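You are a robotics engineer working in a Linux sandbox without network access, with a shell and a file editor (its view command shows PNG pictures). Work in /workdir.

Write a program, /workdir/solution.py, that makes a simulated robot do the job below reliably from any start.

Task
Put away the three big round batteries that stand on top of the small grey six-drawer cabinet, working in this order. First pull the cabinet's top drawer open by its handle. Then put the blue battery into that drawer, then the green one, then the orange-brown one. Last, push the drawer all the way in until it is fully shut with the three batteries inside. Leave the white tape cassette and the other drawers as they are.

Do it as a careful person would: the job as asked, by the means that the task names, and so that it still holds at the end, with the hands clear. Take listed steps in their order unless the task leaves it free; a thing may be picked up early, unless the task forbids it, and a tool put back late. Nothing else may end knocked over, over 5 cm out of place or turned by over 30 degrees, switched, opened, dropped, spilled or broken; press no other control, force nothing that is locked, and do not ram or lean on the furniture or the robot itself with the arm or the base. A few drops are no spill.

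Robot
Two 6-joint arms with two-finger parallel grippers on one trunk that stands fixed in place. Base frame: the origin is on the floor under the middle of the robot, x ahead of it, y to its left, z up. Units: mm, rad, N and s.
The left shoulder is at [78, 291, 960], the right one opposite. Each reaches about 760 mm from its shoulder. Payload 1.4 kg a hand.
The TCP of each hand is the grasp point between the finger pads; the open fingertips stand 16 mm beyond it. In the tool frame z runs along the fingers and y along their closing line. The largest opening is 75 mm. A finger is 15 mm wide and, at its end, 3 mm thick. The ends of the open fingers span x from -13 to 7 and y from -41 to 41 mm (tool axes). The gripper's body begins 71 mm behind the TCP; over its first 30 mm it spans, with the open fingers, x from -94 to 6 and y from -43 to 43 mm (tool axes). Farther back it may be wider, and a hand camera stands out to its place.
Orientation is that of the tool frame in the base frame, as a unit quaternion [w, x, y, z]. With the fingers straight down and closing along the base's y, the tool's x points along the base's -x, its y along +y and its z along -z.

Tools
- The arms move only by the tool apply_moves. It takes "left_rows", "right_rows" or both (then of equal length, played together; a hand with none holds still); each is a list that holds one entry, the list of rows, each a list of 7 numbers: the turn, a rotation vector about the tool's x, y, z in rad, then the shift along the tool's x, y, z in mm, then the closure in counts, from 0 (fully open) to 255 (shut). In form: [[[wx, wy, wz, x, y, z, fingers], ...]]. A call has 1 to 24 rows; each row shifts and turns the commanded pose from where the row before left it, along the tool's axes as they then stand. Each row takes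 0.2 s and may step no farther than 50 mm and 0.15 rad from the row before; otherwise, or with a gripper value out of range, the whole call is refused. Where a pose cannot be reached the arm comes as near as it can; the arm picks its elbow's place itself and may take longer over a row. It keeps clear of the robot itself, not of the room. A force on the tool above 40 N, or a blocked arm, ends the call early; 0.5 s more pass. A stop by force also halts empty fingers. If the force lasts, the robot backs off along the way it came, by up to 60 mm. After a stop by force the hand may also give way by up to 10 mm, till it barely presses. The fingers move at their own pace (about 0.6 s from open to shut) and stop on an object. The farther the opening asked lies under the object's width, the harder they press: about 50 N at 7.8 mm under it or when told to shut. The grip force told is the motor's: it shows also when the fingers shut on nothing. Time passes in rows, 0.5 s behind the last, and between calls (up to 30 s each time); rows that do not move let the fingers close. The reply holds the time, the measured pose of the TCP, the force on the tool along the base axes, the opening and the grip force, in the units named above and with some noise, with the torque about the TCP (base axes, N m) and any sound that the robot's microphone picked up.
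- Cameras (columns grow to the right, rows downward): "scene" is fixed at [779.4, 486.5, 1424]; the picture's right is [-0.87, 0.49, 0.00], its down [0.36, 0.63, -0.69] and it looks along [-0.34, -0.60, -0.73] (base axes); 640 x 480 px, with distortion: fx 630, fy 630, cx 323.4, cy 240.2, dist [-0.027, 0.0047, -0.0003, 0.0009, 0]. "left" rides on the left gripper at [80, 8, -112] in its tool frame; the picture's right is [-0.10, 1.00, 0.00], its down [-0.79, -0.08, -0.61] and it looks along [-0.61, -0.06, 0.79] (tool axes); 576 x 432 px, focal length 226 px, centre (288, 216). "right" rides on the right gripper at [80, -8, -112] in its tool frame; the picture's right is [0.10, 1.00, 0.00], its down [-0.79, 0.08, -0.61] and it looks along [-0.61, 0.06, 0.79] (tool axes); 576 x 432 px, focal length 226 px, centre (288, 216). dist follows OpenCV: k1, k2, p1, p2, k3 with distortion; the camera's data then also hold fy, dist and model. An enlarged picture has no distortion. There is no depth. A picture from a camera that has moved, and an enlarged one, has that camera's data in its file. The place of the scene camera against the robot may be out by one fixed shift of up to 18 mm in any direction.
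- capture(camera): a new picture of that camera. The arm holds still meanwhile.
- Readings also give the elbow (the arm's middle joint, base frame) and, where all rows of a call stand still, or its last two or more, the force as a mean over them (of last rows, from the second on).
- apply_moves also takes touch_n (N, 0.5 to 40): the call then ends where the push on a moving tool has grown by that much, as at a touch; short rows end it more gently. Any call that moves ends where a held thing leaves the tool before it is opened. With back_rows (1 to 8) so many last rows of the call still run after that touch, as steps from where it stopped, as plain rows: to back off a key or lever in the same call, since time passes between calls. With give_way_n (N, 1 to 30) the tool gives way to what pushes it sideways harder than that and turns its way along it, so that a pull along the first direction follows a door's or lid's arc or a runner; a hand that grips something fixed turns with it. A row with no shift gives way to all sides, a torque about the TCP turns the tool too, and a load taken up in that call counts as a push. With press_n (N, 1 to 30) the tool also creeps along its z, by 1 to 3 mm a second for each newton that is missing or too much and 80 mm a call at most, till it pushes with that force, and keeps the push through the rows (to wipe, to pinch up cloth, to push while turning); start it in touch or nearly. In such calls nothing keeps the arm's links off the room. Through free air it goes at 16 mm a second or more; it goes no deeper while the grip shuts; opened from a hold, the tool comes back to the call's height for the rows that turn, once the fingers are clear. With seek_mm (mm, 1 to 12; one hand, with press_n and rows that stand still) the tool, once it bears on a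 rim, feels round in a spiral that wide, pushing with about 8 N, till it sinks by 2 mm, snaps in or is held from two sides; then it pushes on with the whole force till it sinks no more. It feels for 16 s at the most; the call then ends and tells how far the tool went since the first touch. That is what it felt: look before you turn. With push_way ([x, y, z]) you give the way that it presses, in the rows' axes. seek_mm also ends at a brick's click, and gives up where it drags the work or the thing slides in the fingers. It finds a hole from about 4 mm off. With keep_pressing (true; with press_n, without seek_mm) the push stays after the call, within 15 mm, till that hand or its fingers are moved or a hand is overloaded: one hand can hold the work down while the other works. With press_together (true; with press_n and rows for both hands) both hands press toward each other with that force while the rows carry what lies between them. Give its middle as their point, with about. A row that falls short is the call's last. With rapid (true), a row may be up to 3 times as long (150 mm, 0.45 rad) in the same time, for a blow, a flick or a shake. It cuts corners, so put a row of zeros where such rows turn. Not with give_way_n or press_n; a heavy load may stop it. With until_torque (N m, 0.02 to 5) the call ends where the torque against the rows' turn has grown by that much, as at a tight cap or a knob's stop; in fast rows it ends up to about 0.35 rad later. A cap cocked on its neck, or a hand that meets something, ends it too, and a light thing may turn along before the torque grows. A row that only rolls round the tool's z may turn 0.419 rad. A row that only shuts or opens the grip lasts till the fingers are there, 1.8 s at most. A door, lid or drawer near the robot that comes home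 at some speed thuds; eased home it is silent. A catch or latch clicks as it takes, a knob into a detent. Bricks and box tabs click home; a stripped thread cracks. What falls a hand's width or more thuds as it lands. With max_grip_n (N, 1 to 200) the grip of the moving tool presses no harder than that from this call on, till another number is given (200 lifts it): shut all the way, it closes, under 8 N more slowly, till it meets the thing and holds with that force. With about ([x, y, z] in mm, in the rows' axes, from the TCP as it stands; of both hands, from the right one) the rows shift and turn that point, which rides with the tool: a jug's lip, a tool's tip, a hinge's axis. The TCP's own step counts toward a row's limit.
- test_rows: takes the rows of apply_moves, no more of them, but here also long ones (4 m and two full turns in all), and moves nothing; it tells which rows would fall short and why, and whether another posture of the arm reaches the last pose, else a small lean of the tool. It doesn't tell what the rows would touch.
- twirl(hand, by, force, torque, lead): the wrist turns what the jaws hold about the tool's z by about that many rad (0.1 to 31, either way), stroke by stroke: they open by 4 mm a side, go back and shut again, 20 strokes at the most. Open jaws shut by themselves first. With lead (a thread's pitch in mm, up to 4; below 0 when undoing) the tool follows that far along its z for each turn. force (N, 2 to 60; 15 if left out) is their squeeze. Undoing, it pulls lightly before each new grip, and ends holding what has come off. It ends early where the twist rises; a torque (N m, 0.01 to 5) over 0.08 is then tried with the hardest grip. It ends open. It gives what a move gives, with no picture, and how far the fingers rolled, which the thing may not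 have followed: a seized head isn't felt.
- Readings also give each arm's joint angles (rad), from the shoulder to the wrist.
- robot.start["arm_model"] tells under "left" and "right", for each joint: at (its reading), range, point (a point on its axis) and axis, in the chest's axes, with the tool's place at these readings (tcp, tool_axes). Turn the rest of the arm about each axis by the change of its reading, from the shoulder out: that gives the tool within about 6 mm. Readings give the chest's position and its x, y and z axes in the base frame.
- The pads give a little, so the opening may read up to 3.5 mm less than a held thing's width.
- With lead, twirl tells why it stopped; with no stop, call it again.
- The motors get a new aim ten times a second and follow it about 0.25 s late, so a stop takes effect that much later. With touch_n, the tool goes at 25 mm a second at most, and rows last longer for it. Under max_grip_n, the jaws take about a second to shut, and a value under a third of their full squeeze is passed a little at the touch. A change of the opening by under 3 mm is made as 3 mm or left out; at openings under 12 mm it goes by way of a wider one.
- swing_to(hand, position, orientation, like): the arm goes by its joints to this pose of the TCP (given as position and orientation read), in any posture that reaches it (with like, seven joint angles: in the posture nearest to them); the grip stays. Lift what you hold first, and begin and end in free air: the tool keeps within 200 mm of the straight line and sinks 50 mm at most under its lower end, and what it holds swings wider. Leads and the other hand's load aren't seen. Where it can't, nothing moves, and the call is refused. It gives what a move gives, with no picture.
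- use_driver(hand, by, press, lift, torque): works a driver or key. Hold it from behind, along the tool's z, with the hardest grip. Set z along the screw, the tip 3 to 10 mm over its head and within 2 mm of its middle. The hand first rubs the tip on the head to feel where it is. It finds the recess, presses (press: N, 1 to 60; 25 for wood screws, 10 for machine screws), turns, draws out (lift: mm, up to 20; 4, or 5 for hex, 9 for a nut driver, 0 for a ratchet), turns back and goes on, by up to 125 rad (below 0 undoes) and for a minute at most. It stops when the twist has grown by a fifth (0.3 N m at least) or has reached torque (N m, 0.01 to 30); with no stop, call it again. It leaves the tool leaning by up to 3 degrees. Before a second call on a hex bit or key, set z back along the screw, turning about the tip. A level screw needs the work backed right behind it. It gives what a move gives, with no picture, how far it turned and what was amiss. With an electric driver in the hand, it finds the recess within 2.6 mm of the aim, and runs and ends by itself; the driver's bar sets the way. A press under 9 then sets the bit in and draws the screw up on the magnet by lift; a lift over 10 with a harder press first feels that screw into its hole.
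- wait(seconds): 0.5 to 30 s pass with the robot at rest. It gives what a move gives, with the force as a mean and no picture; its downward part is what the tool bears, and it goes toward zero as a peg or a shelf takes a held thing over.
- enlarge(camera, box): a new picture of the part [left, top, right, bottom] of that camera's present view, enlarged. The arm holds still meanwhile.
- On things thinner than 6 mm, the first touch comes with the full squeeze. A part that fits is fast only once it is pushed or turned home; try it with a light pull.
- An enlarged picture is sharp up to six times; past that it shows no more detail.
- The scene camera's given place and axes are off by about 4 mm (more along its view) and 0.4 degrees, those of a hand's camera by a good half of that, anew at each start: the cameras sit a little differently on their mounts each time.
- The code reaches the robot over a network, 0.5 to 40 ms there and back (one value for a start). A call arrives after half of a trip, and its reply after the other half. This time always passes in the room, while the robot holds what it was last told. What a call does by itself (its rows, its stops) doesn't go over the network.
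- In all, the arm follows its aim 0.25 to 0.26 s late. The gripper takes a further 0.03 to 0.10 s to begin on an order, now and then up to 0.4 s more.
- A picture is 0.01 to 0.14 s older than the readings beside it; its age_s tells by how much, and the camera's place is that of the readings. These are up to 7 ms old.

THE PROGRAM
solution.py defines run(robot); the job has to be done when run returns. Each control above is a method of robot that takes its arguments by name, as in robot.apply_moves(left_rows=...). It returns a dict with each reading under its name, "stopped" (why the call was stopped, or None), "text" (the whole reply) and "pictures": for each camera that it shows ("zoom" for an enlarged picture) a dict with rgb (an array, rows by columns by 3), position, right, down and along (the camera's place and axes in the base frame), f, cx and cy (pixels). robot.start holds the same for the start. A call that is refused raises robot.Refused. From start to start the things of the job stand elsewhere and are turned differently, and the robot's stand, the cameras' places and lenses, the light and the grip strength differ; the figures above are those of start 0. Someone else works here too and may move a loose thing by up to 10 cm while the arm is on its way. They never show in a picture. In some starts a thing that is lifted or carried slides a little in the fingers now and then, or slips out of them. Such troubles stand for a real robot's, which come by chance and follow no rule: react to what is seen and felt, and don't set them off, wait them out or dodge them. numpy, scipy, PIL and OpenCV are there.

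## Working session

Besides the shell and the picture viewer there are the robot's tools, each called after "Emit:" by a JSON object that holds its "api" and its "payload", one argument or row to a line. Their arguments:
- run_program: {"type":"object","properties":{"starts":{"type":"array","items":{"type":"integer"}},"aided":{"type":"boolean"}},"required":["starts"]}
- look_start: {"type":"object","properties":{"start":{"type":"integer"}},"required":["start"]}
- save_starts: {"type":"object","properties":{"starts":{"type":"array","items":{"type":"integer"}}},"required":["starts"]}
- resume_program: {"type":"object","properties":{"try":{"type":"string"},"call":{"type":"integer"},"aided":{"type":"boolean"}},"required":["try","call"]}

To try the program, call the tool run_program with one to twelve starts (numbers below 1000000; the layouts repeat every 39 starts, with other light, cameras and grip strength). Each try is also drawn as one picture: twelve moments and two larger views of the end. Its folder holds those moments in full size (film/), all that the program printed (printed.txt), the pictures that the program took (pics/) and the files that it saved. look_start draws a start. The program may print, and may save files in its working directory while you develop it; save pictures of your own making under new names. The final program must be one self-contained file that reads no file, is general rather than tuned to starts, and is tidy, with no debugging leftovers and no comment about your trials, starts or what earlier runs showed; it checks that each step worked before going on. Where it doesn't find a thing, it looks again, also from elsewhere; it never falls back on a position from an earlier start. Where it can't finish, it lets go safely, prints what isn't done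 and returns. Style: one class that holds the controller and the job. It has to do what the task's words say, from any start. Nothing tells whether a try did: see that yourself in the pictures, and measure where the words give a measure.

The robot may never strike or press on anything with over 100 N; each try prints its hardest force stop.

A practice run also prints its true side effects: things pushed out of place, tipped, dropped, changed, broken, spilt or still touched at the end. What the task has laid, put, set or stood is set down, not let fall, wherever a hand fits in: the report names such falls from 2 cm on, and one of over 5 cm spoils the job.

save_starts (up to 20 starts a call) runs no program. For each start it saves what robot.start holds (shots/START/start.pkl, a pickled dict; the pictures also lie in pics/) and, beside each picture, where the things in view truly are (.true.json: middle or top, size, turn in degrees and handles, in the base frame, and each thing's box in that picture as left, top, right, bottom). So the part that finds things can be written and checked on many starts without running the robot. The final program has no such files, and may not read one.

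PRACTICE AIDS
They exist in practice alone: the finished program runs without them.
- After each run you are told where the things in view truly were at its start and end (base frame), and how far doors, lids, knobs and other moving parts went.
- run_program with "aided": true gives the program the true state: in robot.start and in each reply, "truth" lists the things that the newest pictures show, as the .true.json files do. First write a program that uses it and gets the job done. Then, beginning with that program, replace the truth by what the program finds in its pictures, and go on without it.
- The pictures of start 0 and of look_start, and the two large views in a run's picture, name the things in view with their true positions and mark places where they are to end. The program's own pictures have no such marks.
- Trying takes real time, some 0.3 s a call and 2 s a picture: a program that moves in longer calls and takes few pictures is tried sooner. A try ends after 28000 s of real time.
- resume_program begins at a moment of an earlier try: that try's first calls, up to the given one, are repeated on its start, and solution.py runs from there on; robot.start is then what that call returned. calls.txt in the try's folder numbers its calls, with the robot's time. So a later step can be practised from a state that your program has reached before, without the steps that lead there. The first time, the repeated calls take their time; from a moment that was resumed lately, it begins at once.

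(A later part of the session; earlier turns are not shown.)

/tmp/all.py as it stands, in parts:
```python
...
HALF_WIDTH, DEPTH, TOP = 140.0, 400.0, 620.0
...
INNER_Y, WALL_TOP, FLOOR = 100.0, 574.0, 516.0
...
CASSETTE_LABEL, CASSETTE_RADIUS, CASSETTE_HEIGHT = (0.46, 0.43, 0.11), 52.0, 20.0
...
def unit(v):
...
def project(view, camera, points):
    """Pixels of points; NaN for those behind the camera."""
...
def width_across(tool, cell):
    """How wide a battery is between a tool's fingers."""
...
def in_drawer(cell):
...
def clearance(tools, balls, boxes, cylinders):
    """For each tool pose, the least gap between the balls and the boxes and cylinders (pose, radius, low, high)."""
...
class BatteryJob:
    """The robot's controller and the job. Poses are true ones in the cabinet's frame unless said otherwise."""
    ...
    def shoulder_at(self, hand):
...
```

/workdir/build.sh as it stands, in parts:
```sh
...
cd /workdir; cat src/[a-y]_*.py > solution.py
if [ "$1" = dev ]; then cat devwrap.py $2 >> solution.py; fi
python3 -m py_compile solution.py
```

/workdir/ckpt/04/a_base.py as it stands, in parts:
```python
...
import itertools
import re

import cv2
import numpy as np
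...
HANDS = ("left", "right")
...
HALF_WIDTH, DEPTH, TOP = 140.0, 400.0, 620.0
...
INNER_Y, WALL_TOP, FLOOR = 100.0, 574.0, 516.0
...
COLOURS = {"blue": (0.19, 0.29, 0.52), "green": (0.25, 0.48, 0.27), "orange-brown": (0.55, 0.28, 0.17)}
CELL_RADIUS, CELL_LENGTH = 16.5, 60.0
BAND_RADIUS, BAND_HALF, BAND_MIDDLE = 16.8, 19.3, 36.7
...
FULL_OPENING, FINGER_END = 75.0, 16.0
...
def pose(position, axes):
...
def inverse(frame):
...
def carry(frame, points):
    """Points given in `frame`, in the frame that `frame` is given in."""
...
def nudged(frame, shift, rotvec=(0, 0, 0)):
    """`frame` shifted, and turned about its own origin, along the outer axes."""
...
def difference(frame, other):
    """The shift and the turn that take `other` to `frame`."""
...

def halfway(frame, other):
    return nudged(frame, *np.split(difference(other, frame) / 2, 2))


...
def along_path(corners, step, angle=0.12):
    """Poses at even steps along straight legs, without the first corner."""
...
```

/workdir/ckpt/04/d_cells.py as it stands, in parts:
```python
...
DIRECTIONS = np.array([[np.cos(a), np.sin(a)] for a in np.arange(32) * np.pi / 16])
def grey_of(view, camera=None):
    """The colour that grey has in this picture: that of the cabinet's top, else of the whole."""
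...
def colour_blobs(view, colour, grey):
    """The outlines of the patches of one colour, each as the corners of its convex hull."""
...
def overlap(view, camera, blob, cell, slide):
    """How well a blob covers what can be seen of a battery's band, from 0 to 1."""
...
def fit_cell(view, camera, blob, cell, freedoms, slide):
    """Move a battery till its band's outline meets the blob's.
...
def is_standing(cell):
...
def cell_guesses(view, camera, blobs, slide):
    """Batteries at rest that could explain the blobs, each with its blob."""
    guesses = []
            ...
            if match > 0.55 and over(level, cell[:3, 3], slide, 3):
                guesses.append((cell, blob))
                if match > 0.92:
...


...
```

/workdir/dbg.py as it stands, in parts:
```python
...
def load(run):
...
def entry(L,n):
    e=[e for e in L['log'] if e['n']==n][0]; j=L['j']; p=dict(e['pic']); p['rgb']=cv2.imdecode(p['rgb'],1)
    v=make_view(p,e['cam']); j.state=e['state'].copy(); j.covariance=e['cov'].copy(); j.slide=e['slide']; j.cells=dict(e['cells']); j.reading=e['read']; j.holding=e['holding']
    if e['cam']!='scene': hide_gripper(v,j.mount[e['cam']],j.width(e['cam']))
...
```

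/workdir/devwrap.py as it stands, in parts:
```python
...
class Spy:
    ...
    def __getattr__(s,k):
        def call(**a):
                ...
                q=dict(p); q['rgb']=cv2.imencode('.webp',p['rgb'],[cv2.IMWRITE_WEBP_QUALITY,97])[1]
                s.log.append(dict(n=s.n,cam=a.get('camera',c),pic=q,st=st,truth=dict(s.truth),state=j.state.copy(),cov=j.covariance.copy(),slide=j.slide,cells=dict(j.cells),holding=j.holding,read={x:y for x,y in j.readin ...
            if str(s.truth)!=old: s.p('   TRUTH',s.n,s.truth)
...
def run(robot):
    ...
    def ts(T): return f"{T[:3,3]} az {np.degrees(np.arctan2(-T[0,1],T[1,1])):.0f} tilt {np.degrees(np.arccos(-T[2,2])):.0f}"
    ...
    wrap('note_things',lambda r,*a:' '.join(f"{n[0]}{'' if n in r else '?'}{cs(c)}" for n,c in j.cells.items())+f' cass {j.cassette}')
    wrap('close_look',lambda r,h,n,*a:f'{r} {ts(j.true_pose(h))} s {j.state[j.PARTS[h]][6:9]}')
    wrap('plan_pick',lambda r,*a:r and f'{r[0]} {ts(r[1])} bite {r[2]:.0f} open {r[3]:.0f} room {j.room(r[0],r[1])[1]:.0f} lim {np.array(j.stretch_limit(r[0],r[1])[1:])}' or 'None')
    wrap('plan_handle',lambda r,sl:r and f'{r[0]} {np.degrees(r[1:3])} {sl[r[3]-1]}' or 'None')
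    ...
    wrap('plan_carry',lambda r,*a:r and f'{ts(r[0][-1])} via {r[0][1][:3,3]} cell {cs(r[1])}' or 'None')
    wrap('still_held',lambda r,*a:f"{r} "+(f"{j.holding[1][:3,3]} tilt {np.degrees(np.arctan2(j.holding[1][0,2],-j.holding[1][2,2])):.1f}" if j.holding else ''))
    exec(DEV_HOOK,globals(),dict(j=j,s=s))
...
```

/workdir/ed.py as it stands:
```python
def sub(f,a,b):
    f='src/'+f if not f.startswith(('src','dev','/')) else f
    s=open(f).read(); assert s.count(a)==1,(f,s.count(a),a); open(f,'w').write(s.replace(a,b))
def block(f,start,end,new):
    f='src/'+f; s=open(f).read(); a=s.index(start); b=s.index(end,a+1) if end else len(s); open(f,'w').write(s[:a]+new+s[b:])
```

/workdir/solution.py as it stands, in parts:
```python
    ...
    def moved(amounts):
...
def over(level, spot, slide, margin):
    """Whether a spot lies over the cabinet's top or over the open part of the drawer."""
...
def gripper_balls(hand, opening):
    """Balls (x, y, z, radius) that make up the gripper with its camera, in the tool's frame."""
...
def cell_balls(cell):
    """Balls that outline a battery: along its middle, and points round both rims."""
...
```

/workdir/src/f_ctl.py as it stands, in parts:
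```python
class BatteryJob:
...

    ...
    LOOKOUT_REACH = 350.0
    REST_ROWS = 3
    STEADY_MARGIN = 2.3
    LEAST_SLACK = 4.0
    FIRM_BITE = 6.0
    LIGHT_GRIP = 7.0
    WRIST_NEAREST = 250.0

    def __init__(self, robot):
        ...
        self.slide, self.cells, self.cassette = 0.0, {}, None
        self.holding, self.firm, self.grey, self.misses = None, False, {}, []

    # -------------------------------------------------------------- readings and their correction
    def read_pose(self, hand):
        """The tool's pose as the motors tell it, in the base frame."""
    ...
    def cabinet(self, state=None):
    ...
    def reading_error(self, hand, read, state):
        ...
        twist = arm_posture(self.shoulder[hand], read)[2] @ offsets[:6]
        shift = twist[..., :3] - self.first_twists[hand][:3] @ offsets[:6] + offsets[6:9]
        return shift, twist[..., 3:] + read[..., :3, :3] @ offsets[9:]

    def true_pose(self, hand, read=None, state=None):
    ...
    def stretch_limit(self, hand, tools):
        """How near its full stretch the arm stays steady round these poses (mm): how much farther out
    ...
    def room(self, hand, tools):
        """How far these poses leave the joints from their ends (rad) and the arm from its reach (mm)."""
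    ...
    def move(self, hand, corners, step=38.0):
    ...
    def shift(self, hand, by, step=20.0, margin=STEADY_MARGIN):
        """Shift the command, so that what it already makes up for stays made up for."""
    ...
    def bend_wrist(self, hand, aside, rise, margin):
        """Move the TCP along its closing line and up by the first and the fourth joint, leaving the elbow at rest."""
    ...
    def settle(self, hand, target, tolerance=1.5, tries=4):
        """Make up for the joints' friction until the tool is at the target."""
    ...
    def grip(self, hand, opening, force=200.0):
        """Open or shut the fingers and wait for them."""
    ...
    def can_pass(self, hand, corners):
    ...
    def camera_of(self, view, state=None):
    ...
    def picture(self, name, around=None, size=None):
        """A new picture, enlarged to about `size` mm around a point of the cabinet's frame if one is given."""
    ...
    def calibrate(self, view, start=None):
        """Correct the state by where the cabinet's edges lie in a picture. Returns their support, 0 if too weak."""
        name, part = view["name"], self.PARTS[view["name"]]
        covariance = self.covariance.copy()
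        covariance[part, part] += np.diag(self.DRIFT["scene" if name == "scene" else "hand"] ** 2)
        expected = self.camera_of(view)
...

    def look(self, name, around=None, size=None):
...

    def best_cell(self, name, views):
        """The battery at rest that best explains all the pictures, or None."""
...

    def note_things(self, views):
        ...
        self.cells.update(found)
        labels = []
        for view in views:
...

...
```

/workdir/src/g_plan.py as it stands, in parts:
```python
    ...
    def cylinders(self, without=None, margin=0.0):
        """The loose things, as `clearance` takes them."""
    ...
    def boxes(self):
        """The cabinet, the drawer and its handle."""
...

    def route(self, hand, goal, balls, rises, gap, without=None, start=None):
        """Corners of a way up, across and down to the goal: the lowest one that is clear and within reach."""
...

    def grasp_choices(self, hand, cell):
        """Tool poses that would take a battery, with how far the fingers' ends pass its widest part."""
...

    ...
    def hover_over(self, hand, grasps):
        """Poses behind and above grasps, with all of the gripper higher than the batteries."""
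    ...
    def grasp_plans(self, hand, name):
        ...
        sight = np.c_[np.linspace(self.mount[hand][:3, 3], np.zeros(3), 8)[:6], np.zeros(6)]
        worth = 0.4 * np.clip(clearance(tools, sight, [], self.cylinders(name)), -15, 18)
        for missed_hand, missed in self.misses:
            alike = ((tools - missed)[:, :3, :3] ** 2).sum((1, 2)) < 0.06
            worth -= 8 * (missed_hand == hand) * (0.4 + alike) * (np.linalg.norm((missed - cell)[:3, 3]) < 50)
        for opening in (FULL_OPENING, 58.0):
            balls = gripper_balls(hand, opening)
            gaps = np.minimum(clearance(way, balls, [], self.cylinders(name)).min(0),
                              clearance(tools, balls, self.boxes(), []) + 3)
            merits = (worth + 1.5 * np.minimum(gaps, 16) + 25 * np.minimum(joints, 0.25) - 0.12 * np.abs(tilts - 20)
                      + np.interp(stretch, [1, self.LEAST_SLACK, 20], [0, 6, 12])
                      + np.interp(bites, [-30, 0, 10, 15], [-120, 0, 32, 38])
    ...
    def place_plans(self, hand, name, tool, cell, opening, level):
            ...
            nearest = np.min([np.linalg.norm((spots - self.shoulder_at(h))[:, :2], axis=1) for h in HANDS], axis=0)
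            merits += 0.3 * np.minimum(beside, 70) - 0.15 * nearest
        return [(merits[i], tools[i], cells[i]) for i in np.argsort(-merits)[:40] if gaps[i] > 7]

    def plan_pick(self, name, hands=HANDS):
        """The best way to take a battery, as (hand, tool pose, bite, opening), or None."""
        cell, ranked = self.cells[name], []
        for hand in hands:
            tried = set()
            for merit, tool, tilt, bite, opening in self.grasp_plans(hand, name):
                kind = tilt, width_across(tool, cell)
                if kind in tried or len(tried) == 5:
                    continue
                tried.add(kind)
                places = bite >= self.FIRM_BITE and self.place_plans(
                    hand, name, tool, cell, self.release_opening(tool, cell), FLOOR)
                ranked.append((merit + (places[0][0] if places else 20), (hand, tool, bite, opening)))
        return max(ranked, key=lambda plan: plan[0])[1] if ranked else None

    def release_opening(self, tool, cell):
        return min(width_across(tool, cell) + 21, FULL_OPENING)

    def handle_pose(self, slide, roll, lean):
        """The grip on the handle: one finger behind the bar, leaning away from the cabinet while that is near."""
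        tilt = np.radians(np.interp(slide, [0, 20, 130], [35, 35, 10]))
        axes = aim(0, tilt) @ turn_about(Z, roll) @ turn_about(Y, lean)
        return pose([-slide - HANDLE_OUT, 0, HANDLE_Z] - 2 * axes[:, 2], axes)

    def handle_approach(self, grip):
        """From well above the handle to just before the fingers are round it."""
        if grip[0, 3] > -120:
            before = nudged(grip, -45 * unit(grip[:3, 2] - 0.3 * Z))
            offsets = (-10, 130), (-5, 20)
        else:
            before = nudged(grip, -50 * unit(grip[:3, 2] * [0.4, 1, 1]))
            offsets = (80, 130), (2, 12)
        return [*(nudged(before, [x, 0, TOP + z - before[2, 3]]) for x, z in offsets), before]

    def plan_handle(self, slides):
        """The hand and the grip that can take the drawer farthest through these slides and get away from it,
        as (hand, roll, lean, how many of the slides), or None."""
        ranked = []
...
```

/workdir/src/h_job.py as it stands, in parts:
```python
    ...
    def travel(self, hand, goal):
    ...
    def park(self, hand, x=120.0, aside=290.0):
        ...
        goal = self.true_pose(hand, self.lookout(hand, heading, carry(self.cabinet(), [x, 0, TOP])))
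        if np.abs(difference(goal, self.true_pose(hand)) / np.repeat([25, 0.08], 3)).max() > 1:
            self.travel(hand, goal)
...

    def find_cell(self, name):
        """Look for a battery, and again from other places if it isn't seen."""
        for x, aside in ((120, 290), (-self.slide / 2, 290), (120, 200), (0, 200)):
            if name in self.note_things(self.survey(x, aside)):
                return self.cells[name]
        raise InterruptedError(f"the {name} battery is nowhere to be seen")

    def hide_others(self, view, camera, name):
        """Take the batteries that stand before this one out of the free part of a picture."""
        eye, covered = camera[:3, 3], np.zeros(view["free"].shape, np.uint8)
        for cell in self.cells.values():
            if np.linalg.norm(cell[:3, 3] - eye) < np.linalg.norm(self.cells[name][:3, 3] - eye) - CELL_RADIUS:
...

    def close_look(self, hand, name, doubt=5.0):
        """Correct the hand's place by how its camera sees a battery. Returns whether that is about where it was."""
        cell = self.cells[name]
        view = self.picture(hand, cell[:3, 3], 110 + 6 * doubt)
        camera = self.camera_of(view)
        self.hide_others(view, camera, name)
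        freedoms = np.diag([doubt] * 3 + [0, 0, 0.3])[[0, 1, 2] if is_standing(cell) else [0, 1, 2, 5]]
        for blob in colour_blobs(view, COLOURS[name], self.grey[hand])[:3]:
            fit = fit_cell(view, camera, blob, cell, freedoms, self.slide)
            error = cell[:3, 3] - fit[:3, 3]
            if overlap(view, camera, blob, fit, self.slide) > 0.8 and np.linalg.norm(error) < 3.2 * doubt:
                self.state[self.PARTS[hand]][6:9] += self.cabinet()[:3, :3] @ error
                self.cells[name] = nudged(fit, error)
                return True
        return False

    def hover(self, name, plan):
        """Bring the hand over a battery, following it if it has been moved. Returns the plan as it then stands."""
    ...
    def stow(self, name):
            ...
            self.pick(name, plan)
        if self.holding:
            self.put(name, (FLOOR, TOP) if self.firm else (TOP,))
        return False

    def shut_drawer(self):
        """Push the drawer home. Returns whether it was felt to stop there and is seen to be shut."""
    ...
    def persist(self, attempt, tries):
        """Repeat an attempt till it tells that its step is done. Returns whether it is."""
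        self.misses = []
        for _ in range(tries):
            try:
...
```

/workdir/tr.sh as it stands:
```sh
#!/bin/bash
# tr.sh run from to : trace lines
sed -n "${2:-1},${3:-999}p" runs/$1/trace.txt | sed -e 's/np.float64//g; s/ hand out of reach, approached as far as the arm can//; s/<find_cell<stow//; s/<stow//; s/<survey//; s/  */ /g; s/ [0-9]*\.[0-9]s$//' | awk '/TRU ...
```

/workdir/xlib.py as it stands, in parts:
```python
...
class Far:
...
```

View /workdir/v/a.png

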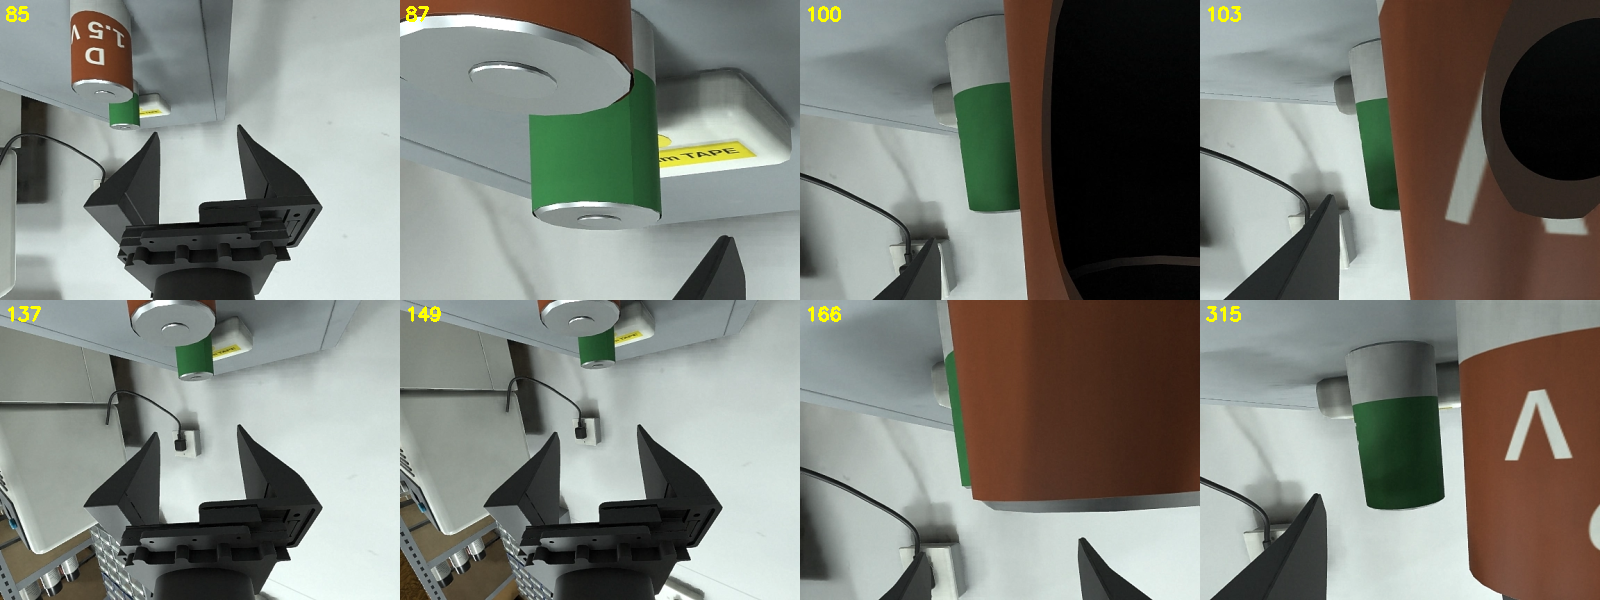

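```bash
cd /workdir && python3 - <<'E'
from ed import *
sub('a_base.py',"import re\n","import re\nfrom types import SimpleNamespace\n")
# ---- temporary correction by sight
sub('f_ctl.py',"""        self.holding, self.firm, self.grey, self.misses = None, False, {}, []
""","""        self.sighted = dict.fromkeys(HANDS, np.zeros(3))
        self.hold, self.grey, self.misses = None, {}, []
""")
sub('f_ctl.py',"@ offsets[:6] + offsets[6:9]\n","@ offsets[:6] + offsets[6:9] + self.sighted[hand]\n")
sub('f_ctl.py',"""        covariance = self.covariance.copy()
        covariance[part, part]""","""        self.sighted[name], covariance = np.zeros(3), self.covariance.copy()
        covariance[part, part]""")
block('f_ctl.py',"    def best_cell(","        labels = []",'''    def hide_others(self, view, camera, name, blobs, within=np.inf):
        """The picture with the other batteries not free round the blobs of this one, since they may hide a part."""
        covered = np.zeros(view["free"].shape, np.uint8)
        ring = (CELL_RADIUS + 3) * np.c_[DIRECTIONS, np.zeros(len(DIRECTIONS))]
        rims = np.concatenate([ring + z * Z for z in np.linspace(-BAND_MIDDLE, CELL_LENGTH - BAND_MIDDLE + 3, 8)])
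        for other, cell in self.cells.items():
            pixels = project(view, camera, carry(cell, rims))
            pixels = pixels[np.isfinite(pixels).all(1)]
            if other != name and len(pixels) > 2 and np.linalg.norm((cell - camera)[:3, 3]) < within:
                cv2.fillConvexPoly(covered, cv2.convexHull(pixels.astype(np.int32)), 1)
        for blob in blobs:
            cv2.fillConvexPoly(covered, blob.astype(np.int32), 0)
        return dict(view, free=view["free"] & (covered == 0))

    def best_cell(self, name, views):
        """The battery at rest that best explains all the pictures, or None."""
        seen = []
        for view in views:
            camera = self.camera_of(view)
            blobs = colour_blobs(view, COLOURS[name], grey_of(view, camera))
            seen.append((self.hide_others(view, camera, name, blobs), camera, blobs))
        best, most = None, 0.6
        for view, camera, blobs in seen:
            for cell in cell_guesses(view, camera, blobs, self.slide):
                score = sum(max((overlap(v, c, blob, cell, self.slide) for blob in b), default=0) for v, c, b in seen)
                score *= (1.0 if is_standing(cell) else 0.93) * (0.95 if self.is_news(name, cell, 20) else 1.0)
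                if score > most:
                    best, most = cell, score
        return best

    def is_news(self, name, cell, distance):
        """Whether a battery wasn't known to be within that distance of there."""
        return name not in self.cells or np.linalg.norm((cell - self.cells[name])[:3, 3]) > distance

    def note_things(self, views):
        """Note where the batteries and the cassette are. Returns the names of the batteries seen."""
        for _ in range(2):
            found = {name: cell for name in COLOURS if (cell := self.best_cell(name, views)) is not None}
            changed = any(self.is_news(name, cell, 5) for name, cell in found.items())
            self.cells.update(found)
            if not changed:
                break
''')
sub('d_cells.py','''explain the blobs, each with its blob."""''','''explain the blobs."""''')
sub('d_cells.py',"guesses.append((cell, blob))","guesses.append(cell)")
block('h_job.py',"    def hide_others(","    def hover(",'''    def close_look(self, hand, name, doubt=5.0):
        """Correct the hand's place by how its camera sees a battery. Returns whether that is about where it was."""
        cell = self.cells[name]
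        view = self.picture(hand, cell[:3, 3], 110 + 6 * doubt)
        camera, blobs = self.camera_of(view), colour_blobs(view, COLOURS[name], self.grey[hand])[:3]
        view = self.hide_others(view, camera, name, blobs, np.linalg.norm((cell - camera)[:3, 3]) - CELL_RADIUS)
        freedoms = np.diag([doubt] * 3 + [0, 0, 0.3])[[0, 1, 2] if is_standing(cell) else [0, 1, 2, 5]]
        for blob in blobs:
            fit = fit_cell(view, camera, blob, cell, freedoms, self.slide)
            error = cell[:3, 3] - fit[:3, 3]
            if overlap(view, camera, blob, fit, self.slide) > 0.8 and np.linalg.norm(error) < 3.2 * doubt:
                self.sighted[hand] = self.sighted[hand] + self.cabinet()[:3, :3] @ error
                self.cells[name] = nudged(fit, error)
                return True
        return False

''')
E
cat > t8.py <<'E'
# offline check of note_things against the truth on logged pictures
from dbg import *
import collections
def groups(L):
    g=[]; 
    for e in L['log']:
        key=e['st']
        if key.startswith('look<hover') or key.startswith('look<look_round'):
            if g and g[-1][-1]['n']==e['n']-1 and g[-1][-1]['st']==key: g[-1].append(e)
            else: g.append([e])
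    return g
errs=collections.defaultdict(list)
for run in sys.argv[1:]:
    L=load(run); j=L['j']; j.sighted={h:np.zeros(3) for h in HANDS}; j.cassette=None
    for g in groups(L):
        views=[entry(L,e['n'])[0] for e in g]; j.calibrate(views[-1]); t=g[-1]['truth'].get('cells')
        if not t or len(t)<3: continue
        found=j.note_things(views); kind='hover' if 'hover' in g[0]['st'] else 'survey'
        for n,tc in zip(COLOURS,t):
            if n in found:
                c=j.cells[n]; err=np.linalg.norm((c[:3,3]-6.5*c[:3,2]*is_standing(c))-tc[:3]); errs[kind].append(err)
                if err>5: print(run,g[0]['n'],kind,n,c[:3,3],is_standing(c),tc)
            elif tc[2]>600: print(run,g[0]['n'],kind,n,'unseen',tc)
for k,v in errs.items(): print(k,len(v),np.percentile(v,[50,90,99,100]))
E
python3 t8.py 040_start25 2>&1 | head -24
```

```text
040_start25 91 hover green [154.1   5.  656.2] True (146, 9, 650, 0)
040_start25 91 hover orange-brown unseen (59, 52, 650, 0)
040_start25 137 hover orange-brown unseen (67, 52, 650, 0)
040_start25 143 hover green [161.    5.3 657.1] True (146, 9, 650, 0)
040_start25 143 hover orange-brown unseen (67, 52, 650, 0)
040_start25 149 hover green [159.6   5.4 655.3] True (146, 9, 650, 0)
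040_start25 149 hover orange-brown unseen (67, 52, 650, 0)
040_start25 154 survey green [150.1  14.6 656.6] True (146, 9, 650, 0)
040_start25 154 survey orange-brown [ 80.9  52.4 656.6] True (67, 52, 650, 0)
040_start25 160 hover green [164.4   9.3 656.4] True (146, 9, 650, 0)
040_start25 160 hover orange-brown unseen (67, 52, 650, 0)
040_start25 197 survey green [151.3  13.9 656.6] True (146, 9, 650, 0)
040_start25 197 survey orange-brown [ 85.3  52.6 656.6] True (70, 52, 650, 0)
040_start25 203 hover green [158.4   8.  655.7] True (146, 9, 650, 0)
040_start25 203 hover orange-brown unseen (70, 52, 650, 0)
040_start25 208 survey green [150.4  14.7 656.6] True (146, 9, 650, 0)
040_start25 208 survey orange-brown [ 84.2  52.6 656.6] True (70, 52, 650, 0)
040_start25 214 hover green [166.6   7.9 656.5] True (146, 9, 650, 0)
040_start25 214 hover orange-brown unseen (70, 52, 650, 0)
040_start25 251 survey green [150.5  14.8 656.6] True (146, 9, 650, 0)
040_start25 251 survey orange-brown [ 86.2  51.5 656.6] True (72, 51, 650, 0)
040_start25 257 hover green [167.5   7.9 656.5] True (146, 9, 650, 0)
040_start25 257 hover orange-brown unseen (72, 51, 650, 0)
040_start25 294 survey green [151.8  13.8 656.6] True (146, 9, 650, 0)
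```

```bash
cd /workdir && python3 - <<'E'
from ed import *
# ---- planning: merit comes back with the plan, blockers
sub('g_plan.py',"""            gaps = np.minimum(clearance(way, balls, [], self.cylinders(name)).min(0),
                              clearance(tools, balls, self.boxes(), []) + 3)
            merits = (worth + 1.5 * np.minimum(gaps, 16) + 25 * np.minimum(joints, 0.25) - 0.12 * np.abs(tilts - 20)
""","""            beside = clearance(way, balls, [], self.cylinders(name)).min(0)
            gaps = np.minimum(beside, clearance(tools, balls, self.boxes(), []) + 3)
            merits = (worth + 1.5 * np.minimum(np.minimum(gaps, beside - 10 * (stretch < self.LEAST_SLACK)), 16)
                      + 25 * np.minimum(joints, 0.25) - 0.12 * np.abs(tilts - 20)
""")
sub('g_plan.py',"worth = 0.4 * np.clip(","worth = 0.6 * np.clip(")
block('g_plan.py',"    def plan_pick(","    def release_opening(",'''    def plan_pick(self, name, hands=HANDS):
        """The best way to take a battery, or None."""
        cell, plans = self.cells[name], []
        for hand in hands:
            tried = set()
            for merit, tool, tilt, bite, opening in self.grasp_plans(hand, name):
                kind = tilt, width_across(tool, cell)
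                if kind in tried or len(tried) == 5:
                    continue
                tried.add(kind)
                places = bite >= self.FIRM_BITE and self.place_plans(
                    hand, name, tool, cell, self.release_opening(tool, cell), FLOOR)
                plans.append(SimpleNamespace(name=name, hand=hand, tool=tool, bite=bite, opening=opening,
                                             merit=merit + (places[0][0] if places else 20)))
        return max(plans, key=lambda plan: plan.merit, default=None)

    def ease_of_taking(self, name, without=None):
        """The merit of the best grasp of a battery, if need be with another one out of the way."""
        cells = self.cells
        self.cells = {other: cell for other, cell in cells.items() if other != without}
        merit = max((plan[0] for hand in HANDS for plan in self.grasp_plans(hand, name)), default=-200)
        self.cells = cells
        return merit

    def next_pick(self, name):
        """A plan to take this battery, or first another one that is too much in its way; None if there is none."""
        merit = self.ease_of_taking(name)
        gains = {other: self.ease_of_taking(name, other) - merit
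                 for other, cell in self.cells.items() if other != name and not in_drawer(cell)}
        for other in sorted(gains, key=gains.get, reverse=True):
            if gains[other] > max(self.WORTH_CLEARING - 7 * len(self.misses), 4) and other not in self.cleared:
                plan = self.plan_pick(other)
                if plan is not None:
                    return plan
        return self.plan_pick(name)

''')
sub('g_plan.py',"""            merits += 0.3 * np.minimum(beside, 70) - 0.15 * nearest
""","""            lanes = [(nudged(other, by * unit((self.shoulder_at(h) - other[:3, 3]) * [1, 1, 0])), *shape)
                     for other, *shape in things if not in_drawer(other) and other[2, 3] > TOP + CASSETTE_HEIGHT
                     for h in HANDS for by in (60, 120)]
            merits += 0.3 * np.minimum(beside, 70) + 0.3 * np.minimum(clearance(cells, outline, [], lanes), 50)
            merits -= 0.15 * nearest
""")
E
cat > t9.py <<'E'
# gains from clearing a neighbour, on logged surveys
from dbg import *
for run in sys.argv[1:]:
    L=load(run); j=L['j']; j.sighted={h:np.zeros(3) for h in HANDS}; j.cassette=None; j.misses=[]
    sh=pickle.load(open('shots/0/start.pkl','rb')); j.limits=BatteryJob(type('R',(),{'start':sh})).limits
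    last=None
    for e in L['log']:
        if e['st'].startswith('look<hover') and e['cam']!='scene':
            entry(L,e['n']); top=[n for n in COLOURS if n in j.cells and not in_drawer(j.cells[n])]
            if len(top)<2 or (last and e['n']-last<10): continue
            last=e['n']; m=j.ease_of_taking(top[0])
            print(run,e['n'],top[0],round(m),{o[0]:round(j.ease_of_taking(top[0],o)-m) for o in top[1:]})
E
python3 t9.py $(cd runs; ls -d 040_* 035_*) 2>&1 | awk '{$1=substr($1,5); print}' | paste - - | column -t -s$'\t' | head -50
```

```text
bash: column: command not found
```

```bash
cd /workdir && python3 t9.py $(cd runs; ls -d 040_* 035_*) 2>&1 | awk '{$1=substr($1,10); print}' | tr -d "'" | paste - - - | head -50
```

```text
13 55 blue 91 {g: 0, o: 0}	13 87 green 78 {o: 6}	14 51 blue 88 {g: 0, o: 0}
14 85 green 88 {o: 0}	17 48 blue 91 {g: 0, o: 0}	17 82 green 77 {o: 0}
19 50 blue -200 {g: 0, o: 0}	20 56 blue 89 {g: 0, o: 0}	20 92 green 75 {o: 0}
21 50 blue 90 {g: 0, o: 0}	21 91 green 89 {o: 0}	22 55 blue 92 {g: 0, o: 0}
22 88 green 84 {o: 0}	23 57 blue 83 {g: 5, o: 0}	23 69 blue 79 {g: 9, o: 0}
23 104 green 90 {o: 0}	24 56 blue 92 {g: 0, o: 0}	24 90 green 86 {o: 4}
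25 50 blue 84 {g: 0, o: 4}	25 85 green 83 {o: 5}	25 137 green 49 {o: 15}
25 149 green 6 {o: 19}	25 160 green 39 {o: 14}	25 203 green 36 {o: 14}
25 214 green 37 {o: 15}	25 257 green 36 {o: 14}	25 300 green 35 {o: 15}
25 347 green 91 {o: 0}	27 57 blue 92 {g: 0, o: 0}	27 89 green 74 {o: 0}
27 117 green 59 {o: 0}	30 53 blue 84 {g: 0, o: 0}	30 87 green 67 {o: 15}
30 106 green 86 {o: 2}	31 55 blue 89 {g: 0, o: 0}	31 91 green 88 {o: 0}
33 54 blue 92 {g: 0, o: 0}	33 86 green 92 {o: 0}	34 52 blue 91 {g: 0, o: 0}
34 85 green 86 {o: 0}	35 51 blue 43 {g: 0, o: 17}	35 94 blue 39 {g: 0, o: 20}
35 137 blue 39 {g: 0, o: 20}	35 191 green 90 {o: 0}	37 56 blue 89 {g: 0, o: 0}
37 92 green 90 {o: 0}		
```

```bash
cd /workdir && python3 - <<'E'
from ed import *
block('g_plan.py',"    def next_pick(","    def release_opening(",'''    def next_pick(self, name):
        """A plan to take this battery, or first an easier one that is too much in its way; None if there is none."""
        wanted = self.ease_of_taking(name) + max(self.WORTH_CLEARING - 7 * len(self.misses), 4)
        in_the_way = [other for other, cell in self.cells.items() if other not in (name, *self.moved)
                      and not in_drawer(cell) and self.ease_of_taking(name, other) > wanted]
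        plans = filter(None, map(self.plan_pick, [name, *in_the_way]))
        return max(plans, key=lambda plan: plan.merit, default=None)

''')
sub('f_ctl.py',"self.hold, self.grey, self.misses = None, {}, []","self.hold, self.grey, self.misses, self.moved = None, {}, [], []")
sub('f_ctl.py',"    FIRM_BITE = 6.0\n","    FIRM_BITE = 6.0\n    WORTH_CLEARING = 12.0\n")
sub('g_plan.py',"""        for missed_hand, missed in self.misses:
            alike = ((tools - missed)[:, :3, :3] ** 2).sum((1, 2)) < 0.06
            worth -= 8 * (missed_hand == hand) * (0.4 + alike) * (np.linalg.norm((missed - cell)[:3, 3]) < 50)
""","""        for missed in self.misses:
            if missed.hand == hand and np.linalg.norm((missed.tool - cell)[:3, 3]) < 50:
                worth -= 8 * (0.4 + (((tools - missed.tool)[:, :3, :3] ** 2).sum((1, 2)) < 0.06))
""")
block('h_job.py',"    def hover(","    def shut_drawer(",'''    def hover(self, plan):
        """Bring the hand over a battery, following it if it has been moved. Returns the plan as it then stands."""
        hand, name = plan.hand, plan.name
        for _ in range(3):
            hover = self.hover_over(hand, plan.tool)
            self.opening[hand] = plan.opening
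            self.travel(hand, nudged(hover, max(min(self.true_pose(hand)[2, 3], TOP + 160) - hover[2, 3], 0) * Z))
            self.move(hand, [hover])
            views = [self.look(hand), self.look("scene", np.array([DEPTH / 2, 0, TOP]), 600)]
            self.grey[hand], expected = grey_of(views[0], self.camera_of(views[0])), self.cells[name]
            if name not in self.note_things(views) or self.is_news(name, expected, 25):
                return None
            seen = self.close_look(hand, name)
            plan = self.plan_pick(name, [hand])
            if plan is None:
                return None
            change = difference(self.hover_over(hand, plan.tool), self.true_pose(hand))
            if seen and np.linalg.norm(change[:3]) < 35 and np.linalg.norm(change[3:]) < 0.25:
                return plan
        return None

    def shut_on(self, hand, name, firm):
        """Shut the fingers on a battery, lightly if only their ends reach it, and note the hold if they have it."""
        tool = self.true_pose(hand)
        wanted, held = width_across(tool, self.cells[name]), inverse(tool) @ self.cells[name]
        held[1, 3] = 0
        if not firm:
            self.grip(hand, wanted + 12)
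        width = self.grip(hand, 0) if firm else self.grip(hand, wanted - 10, self.LIGHT_GRIP)
        if wanted - 8 < width < wanted + 4:
            self.hold = SimpleNamespace(hand=hand, name=name, cell=held, firm=firm)
        else:
            self.grip(hand, FULL_OPENING)

    def lower_by_sight(self, plan, margin, outward):
        """With the arm kept stretched, bring the hand down round a battery. Returns whether it got there."""
        hand, grasp, sighted, before, blind = plan.hand, plan.tool, self.sighted[plan.hand], np.inf, 0
        for attempt in range(14):
            self.reading = self.robot.wait(seconds=0.5)
            self.sighted[hand] = sighted
            blind = 0 if self.close_look(hand, plan.name, 10) else blind + 1
            if blind > 1:
                break
            if blind:
                continue
            miss = self.true_pose(hand)[:3, 3] - grasp[:3, 3]
            aside, height = -miss @ grasp[:3, 1], miss[2]
            if abs(aside) < 2 + 0.15 * attempt and -7 < height < 1.5:
                return True
            drop = min(0.8 * height + 3 * np.sign(height) * (abs(height - before) < 0.7), 14) * (not -7 < height < 1.5)
            if height > 14:
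                self.shift(hand, aside * grasp[:3, 1] - min(drop, height - 9) * Z + 15 * outward, 4, margin)
            else:
                self.bend_wrist(hand, aside, -drop, margin)
            before = height
        return False

    def pick_stretched(self, plan):
        """Take a battery at the end of the arm's reach, where the readings are poor, and draw it back."""
        hand, grasp, sighted = plan.hand, plan.tool, self.sighted[plan.hand]
        outward, margin = unit((grasp[:3, 3] - self.shoulder_at(hand)) * [1, 1, 0]), self.stretch_limit(hand, grasp)[1]
        above = nudged(grasp, 32 * Z - 10 * outward, -0.035 * grasp[:3, 1])
        self.move(hand, [self.hover_over(hand, grasp), above], 15)
        self.shift(hand, 60 * outward, margin=margin)
        if self.lower_by_sight(plan, margin, outward):
            bite = plan.bite + difference(self.true_pose(hand), grasp)[:3] @ outward
            self.shut_on(hand, plan.name, bite > self.FIRM_BITE + 2)
        lead = difference(self.command[hand], self.read_pose(hand))[2]
        self.bend_wrist(hand, 0, 40, margin)
        self.shift(hand, max(22 - lead, 0) * Z - 30 * outward, 8)
        self.sighted[hand] = sighted

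    def pick(self, first):
        """Try to take a battery; a miss is noted, so that the next plan differs."""
        plan = self.hover(first)
        if plan is not None:
            hand, grasp = plan.hand, plan.tool
            self.opening[hand] = plan.opening
            if self.room(hand, grasp)[1] < self.LEAST_SLACK:
                self.pick_stretched(plan)
            else:
                self.move(hand, [self.hover_over(hand, grasp), nudged(grasp, 6 * Z)], 15)
                if self.close_look(hand, plan.name):
                    self.settle(hand, grasp)
                    self.shut_on(hand, plan.name, True)
        if not self.hold:
            self.misses.append(plan or first)

    def still_held(self):
        """Whether the battery is still in the fingers; notes how it sits in them now."""
        hold, hand = self.hold, self.hold.hand
        if self.width(hand) < 2 * CELL_RADIUS - 8.5:
            self.cells[hold.name], self.hold = self.true_pose(hand) @ hold.cell, None
            return False
        view = self.picture(hand, carry(self.true_pose(hand), hold.cell[:3, 3]), 150)
        freedoms = np.diag([6, 1.5, 6, 0, 0.15, 0])[[0, 1, 2, 4]]
        for blob in colour_blobs(view, COLOURS[hold.name], self.grey[hand])[:1]:
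            fit = fit_cell(view, self.mount[hand], blob, hold.cell, freedoms, None)
            if overlap(view, self.mount[hand], blob, fit, None) > 0.8:
                hold.cell = fit
        return True

    def height_held(self):
        """How far the held battery is above the cabinet's top."""
        return carry(self.true_pose(self.hold.hand), cell_balls(self.hold.cell)[:, :3])[:, 2].min() - TOP

    def plan_carry(self, levels):
        """Corners of a way to set the held battery down and its pose there, or None."""
        hand, name, held = self.hold.hand, self.hold.name, self.hold.cell
        tool = self.true_pose(hand)
        balls = np.concatenate([gripper_balls(hand, self.width(hand)), cell_balls(held)])
        start = nudged(tool, -self.height_held() * Z)
        for level in levels:
            plans = self.place_plans(hand, name, tool, tool @ held, self.release_opening(tool, tool @ held), level)
            for _, goal, cell in plans[:8]:
                way = self.route(hand, start, goal, balls, name)
                if way and self.can_pass(hand, [*way, way[-2]]):
                    return way, cell
        return None

    def set_down(self, cell):
        """Lower the held battery onto the place of `cell` till it bears, and let go."""
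        hand, goal = self.hold.hand, cell @ inverse(self.hold.cell)
        near = nudged(goal, 10 * Z)
        self.move(hand, [near], 15)
        self.settle(hand, near, 3.0, 2)
        drop = self.true_pose(hand)[2, 3] - goal[2, 3] - 1
        for by in (drop, 4, 4, 4, 4, 4):
            before = self.true_pose(hand)[2, 3]
            self.shift(hand, -by * Z, 4)
            after = self.true_pose(hand)[2, 3]
            if by != drop and before - after < by / 2 and after < goal[2, 3] + 5:
                break
        self.grip(hand, self.release_opening(self.true_pose(hand), cell))
        self.moved.append(self.hold.name)
        self.cells[self.hold.name], self.hold = cell, None

    def put(self, levels):
        """Carry the held battery to the first of these levels that it can be set down on with this grip."""
        hold, planned_for, cell = self.hold, None, self.cells[self.hold.name]
        for _ in range(3):
            if self.height_held() < self.RISES[0] - 8:
                self.shift(hold.hand, (self.RISES[0] + 8 - self.height_held()) * Z, 7)
        for _ in range(4):
            if not self.still_held():
                return
            if planned_for is not None and is_near(hold.cell, planned_for, 5, 0.08):
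                break
            plan = self.plan_carry(levels)
            if plan is None:
                break
            (way, cell), planned_for = plan, hold.cell
            self.move(hold.hand, way[:-1], 20)
            self.look(hold.hand)
        self.set_down(cell)

    def stow(self, name):
        """Bring a battery a step nearer to its place. Returns whether it is found to be in the drawer."""
        if not self.hold:
            if in_drawer(self.find_cell(name)):
                return True
            plan = self.next_pick(name)
            if plan is None:
                raise InterruptedError(f"the {name} battery cannot be reached")
            self.pick(plan)
        if self.hold:
            self.put((FLOOR, TOP) if self.hold.firm and self.hold.name == name else (TOP,))
        return False

''')
block('h_job.py',"    def find_cell(","    def close_look(",'''    def find_cell(self, name):
        """Look for a battery, and again from other places if it isn't seen.
        One that left the hand over the drawer may have rolled back under the cabinet's top."""
        for x, aside in ((120, 290), (-self.slide / 2, 290), (120, 200), (0, 200)):
            if name in self.note_things(self.survey(x, aside)):
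                return self.cells[name]
        if name in self.cells and over(FLOOR, self.cells[name][:3, 3], self.slide, 0) and self.cells[name][0, 3] < 0:
            return pose([DEPTH / 2, 0, FLOOR], np.eye(3))
        raise InterruptedError(f"the {name} battery is nowhere to be seen")

''')
sub('h_job.py',"""        if self.holding:
            hand = self.holding[0]
""","""        if self.hold:
            hand = self.hold.hand
""")
sub('h_job.py',"        self.misses = []\n","        self.misses, self.moved = [], []\n")
sub('h_job.py',"if np.abs(difference(goal, self.true_pose(hand)) / np.repeat([25, 0.08], 3)).max() > 1:","if not is_near(goal, self.true_pose(hand), 25, 0.08):")
sub('h_job.py',"""            change = difference(self.hover_over(hand, plan.tool), self.true_pose(hand))
            if seen and np.linalg.norm(change[:3]) < 35 and np.linalg.norm(change[3:]) < 0.25:
""","""            if seen and is_near(self.hover_over(hand, plan.tool), self.true_pose(hand), 35, 0.25):
""")
sub('a_base.py',"def halfway(",'''def is_near(frame, other, distance, angle=np.inf):
    change = difference(frame, other)
    return np.linalg.norm(change[:3]) < distance and np.linalg.norm(change[3:]) < angle


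def halfway(''')
block('g_plan.py',"    def route(","    def grasp_choices(",'''    def route(self, hand, start, goal, balls, name):
        """Corners of a way up, across and down for a held battery: the lowest one that is clear and within reach."""
        level = max(start[2, 3], goal[2, 3])
        across = unit(np.cross(Z, goal[:3, 3] - start[:3, 3]))
        for rise, aside in itertools.product(self.RISES, (0, 50, -50, 100, -100)):
            a, b = (nudged(end, (level + rise - end[2, 3]) * Z) for end in (start, goal))
            corners = [a, nudged(halfway(a, b), aside * across), b]
            if aside and abs(corners[1][1, 3]) > INNER_Y:
                continue
            path = along_path([a, *corners], 12)
            joints, stretch = self.room(hand, path)
            if (joints.min() > 0.03 and stretch.min() > 1
                    and clearance(path, balls, self.boxes(), self.cylinders(name)).min() > self.RISES[0] - 6):
                return [*corners, goal]
        return None

''')
sub('f_ctl.py',"    REST_ROWS = 3\n","    RISES = (22, 40, 60, 82, 105)\n    REST_ROWS = 3\n")
sub('devwrap.py',"holding=j.holding,","holding=j.hold and (j.hold.hand,j.hold.cell),sighted=dict(j.sighted),")
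sub('devwrap.py',"s {j.state[j.PARTS[h]][6:9]}'","s {j.sighted[h]}'")
sub('devwrap.py',"""f'{r[0]} {ts(r[1])} bite {r[2]:.0f} open {r[3]:.0f} room {j.room(r[0],r[1])[1]:.0f} lim {np.array(j.stretch_limit(r[0],r[1])[1:])}' or""","""f'{r.hand} {ts(r.tool)} bite {r.bite:.0f} open {r.opening:.0f} room {j.room(r.hand,r.tool)[1]:.0f} lim {np.array(j.stretch_limit(r.hand,r.tool)[1:])} {r.name[0]} m{r.merit:.0f}' or""")
sub('devwrap.py',"""(f"{j.holding[1][:3,3]} tilt {np.degrees(np.arctan2(j.holding[1][0,2],-j.holding[1][2,2])):.1f}" if j.holding else '')""","""(f"{j.hold.cell[:3,3]} tilt {np.degrees(np.arctan2(j.hold.cell[0,2],-j.hold.cell[2,2])):.1f}" if j.hold else '')""")
s=open('dbg.py').read().replace("j.holding=e['holding']","j.sighted=dict(e.get('sighted') or dict.fromkeys(HANDS,np.zeros(3)))"); open('dbg.py','w').write(s)
E
grep -n "holding\|self.firm" src/*.py xlib.py; ./build.sh dev; python3 -m pyflakes solution.py 2>&1 | head
```

```text
python3.13: No module named pyflakes
```

```bash
cd /workdir && python3 - <<'E'
from ed import *
block('h_job.py',"    def find_cell(","    def close_look(",'''    def is_stowed(self, name):
        """Look for a battery, again from other places if it isn't seen, and tell whether it is in the drawer.
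        One that left the hand over the drawer may have rolled out of sight under the cabinet's top."""
        for x, aside in ((120, 290), (-self.slide / 2, 290), (120, 200), (0, 200)):
            if name in self.note_things(self.survey(x, aside)):
                return in_drawer(self.cells[name])
        if name in self.cells and -self.slide < self.cells[name][0, 3] < 0 and abs(self.cells[name][1, 3]) < INNER_Y:
            return True
        raise InterruptedError(f"the {name} battery is nowhere to be seen")

''')
sub('h_job.py',"if in_drawer(self.find_cell(name)):","if self.is_stowed(name):")
sub('h_job.py','''"""Bring the hand over a battery, following it if it has been moved. Returns the plan as it then stands."""''','''"""Bring the hand over a battery and look again. Returns the plan as it then stands, None if it is void."""''')
sub('tr.sh' and '/workdir/tr.sh',"s/<find_cell<stow//","s/<is_stowed<stow//")
E
./build.sh dev
```

```text
(no output)
```

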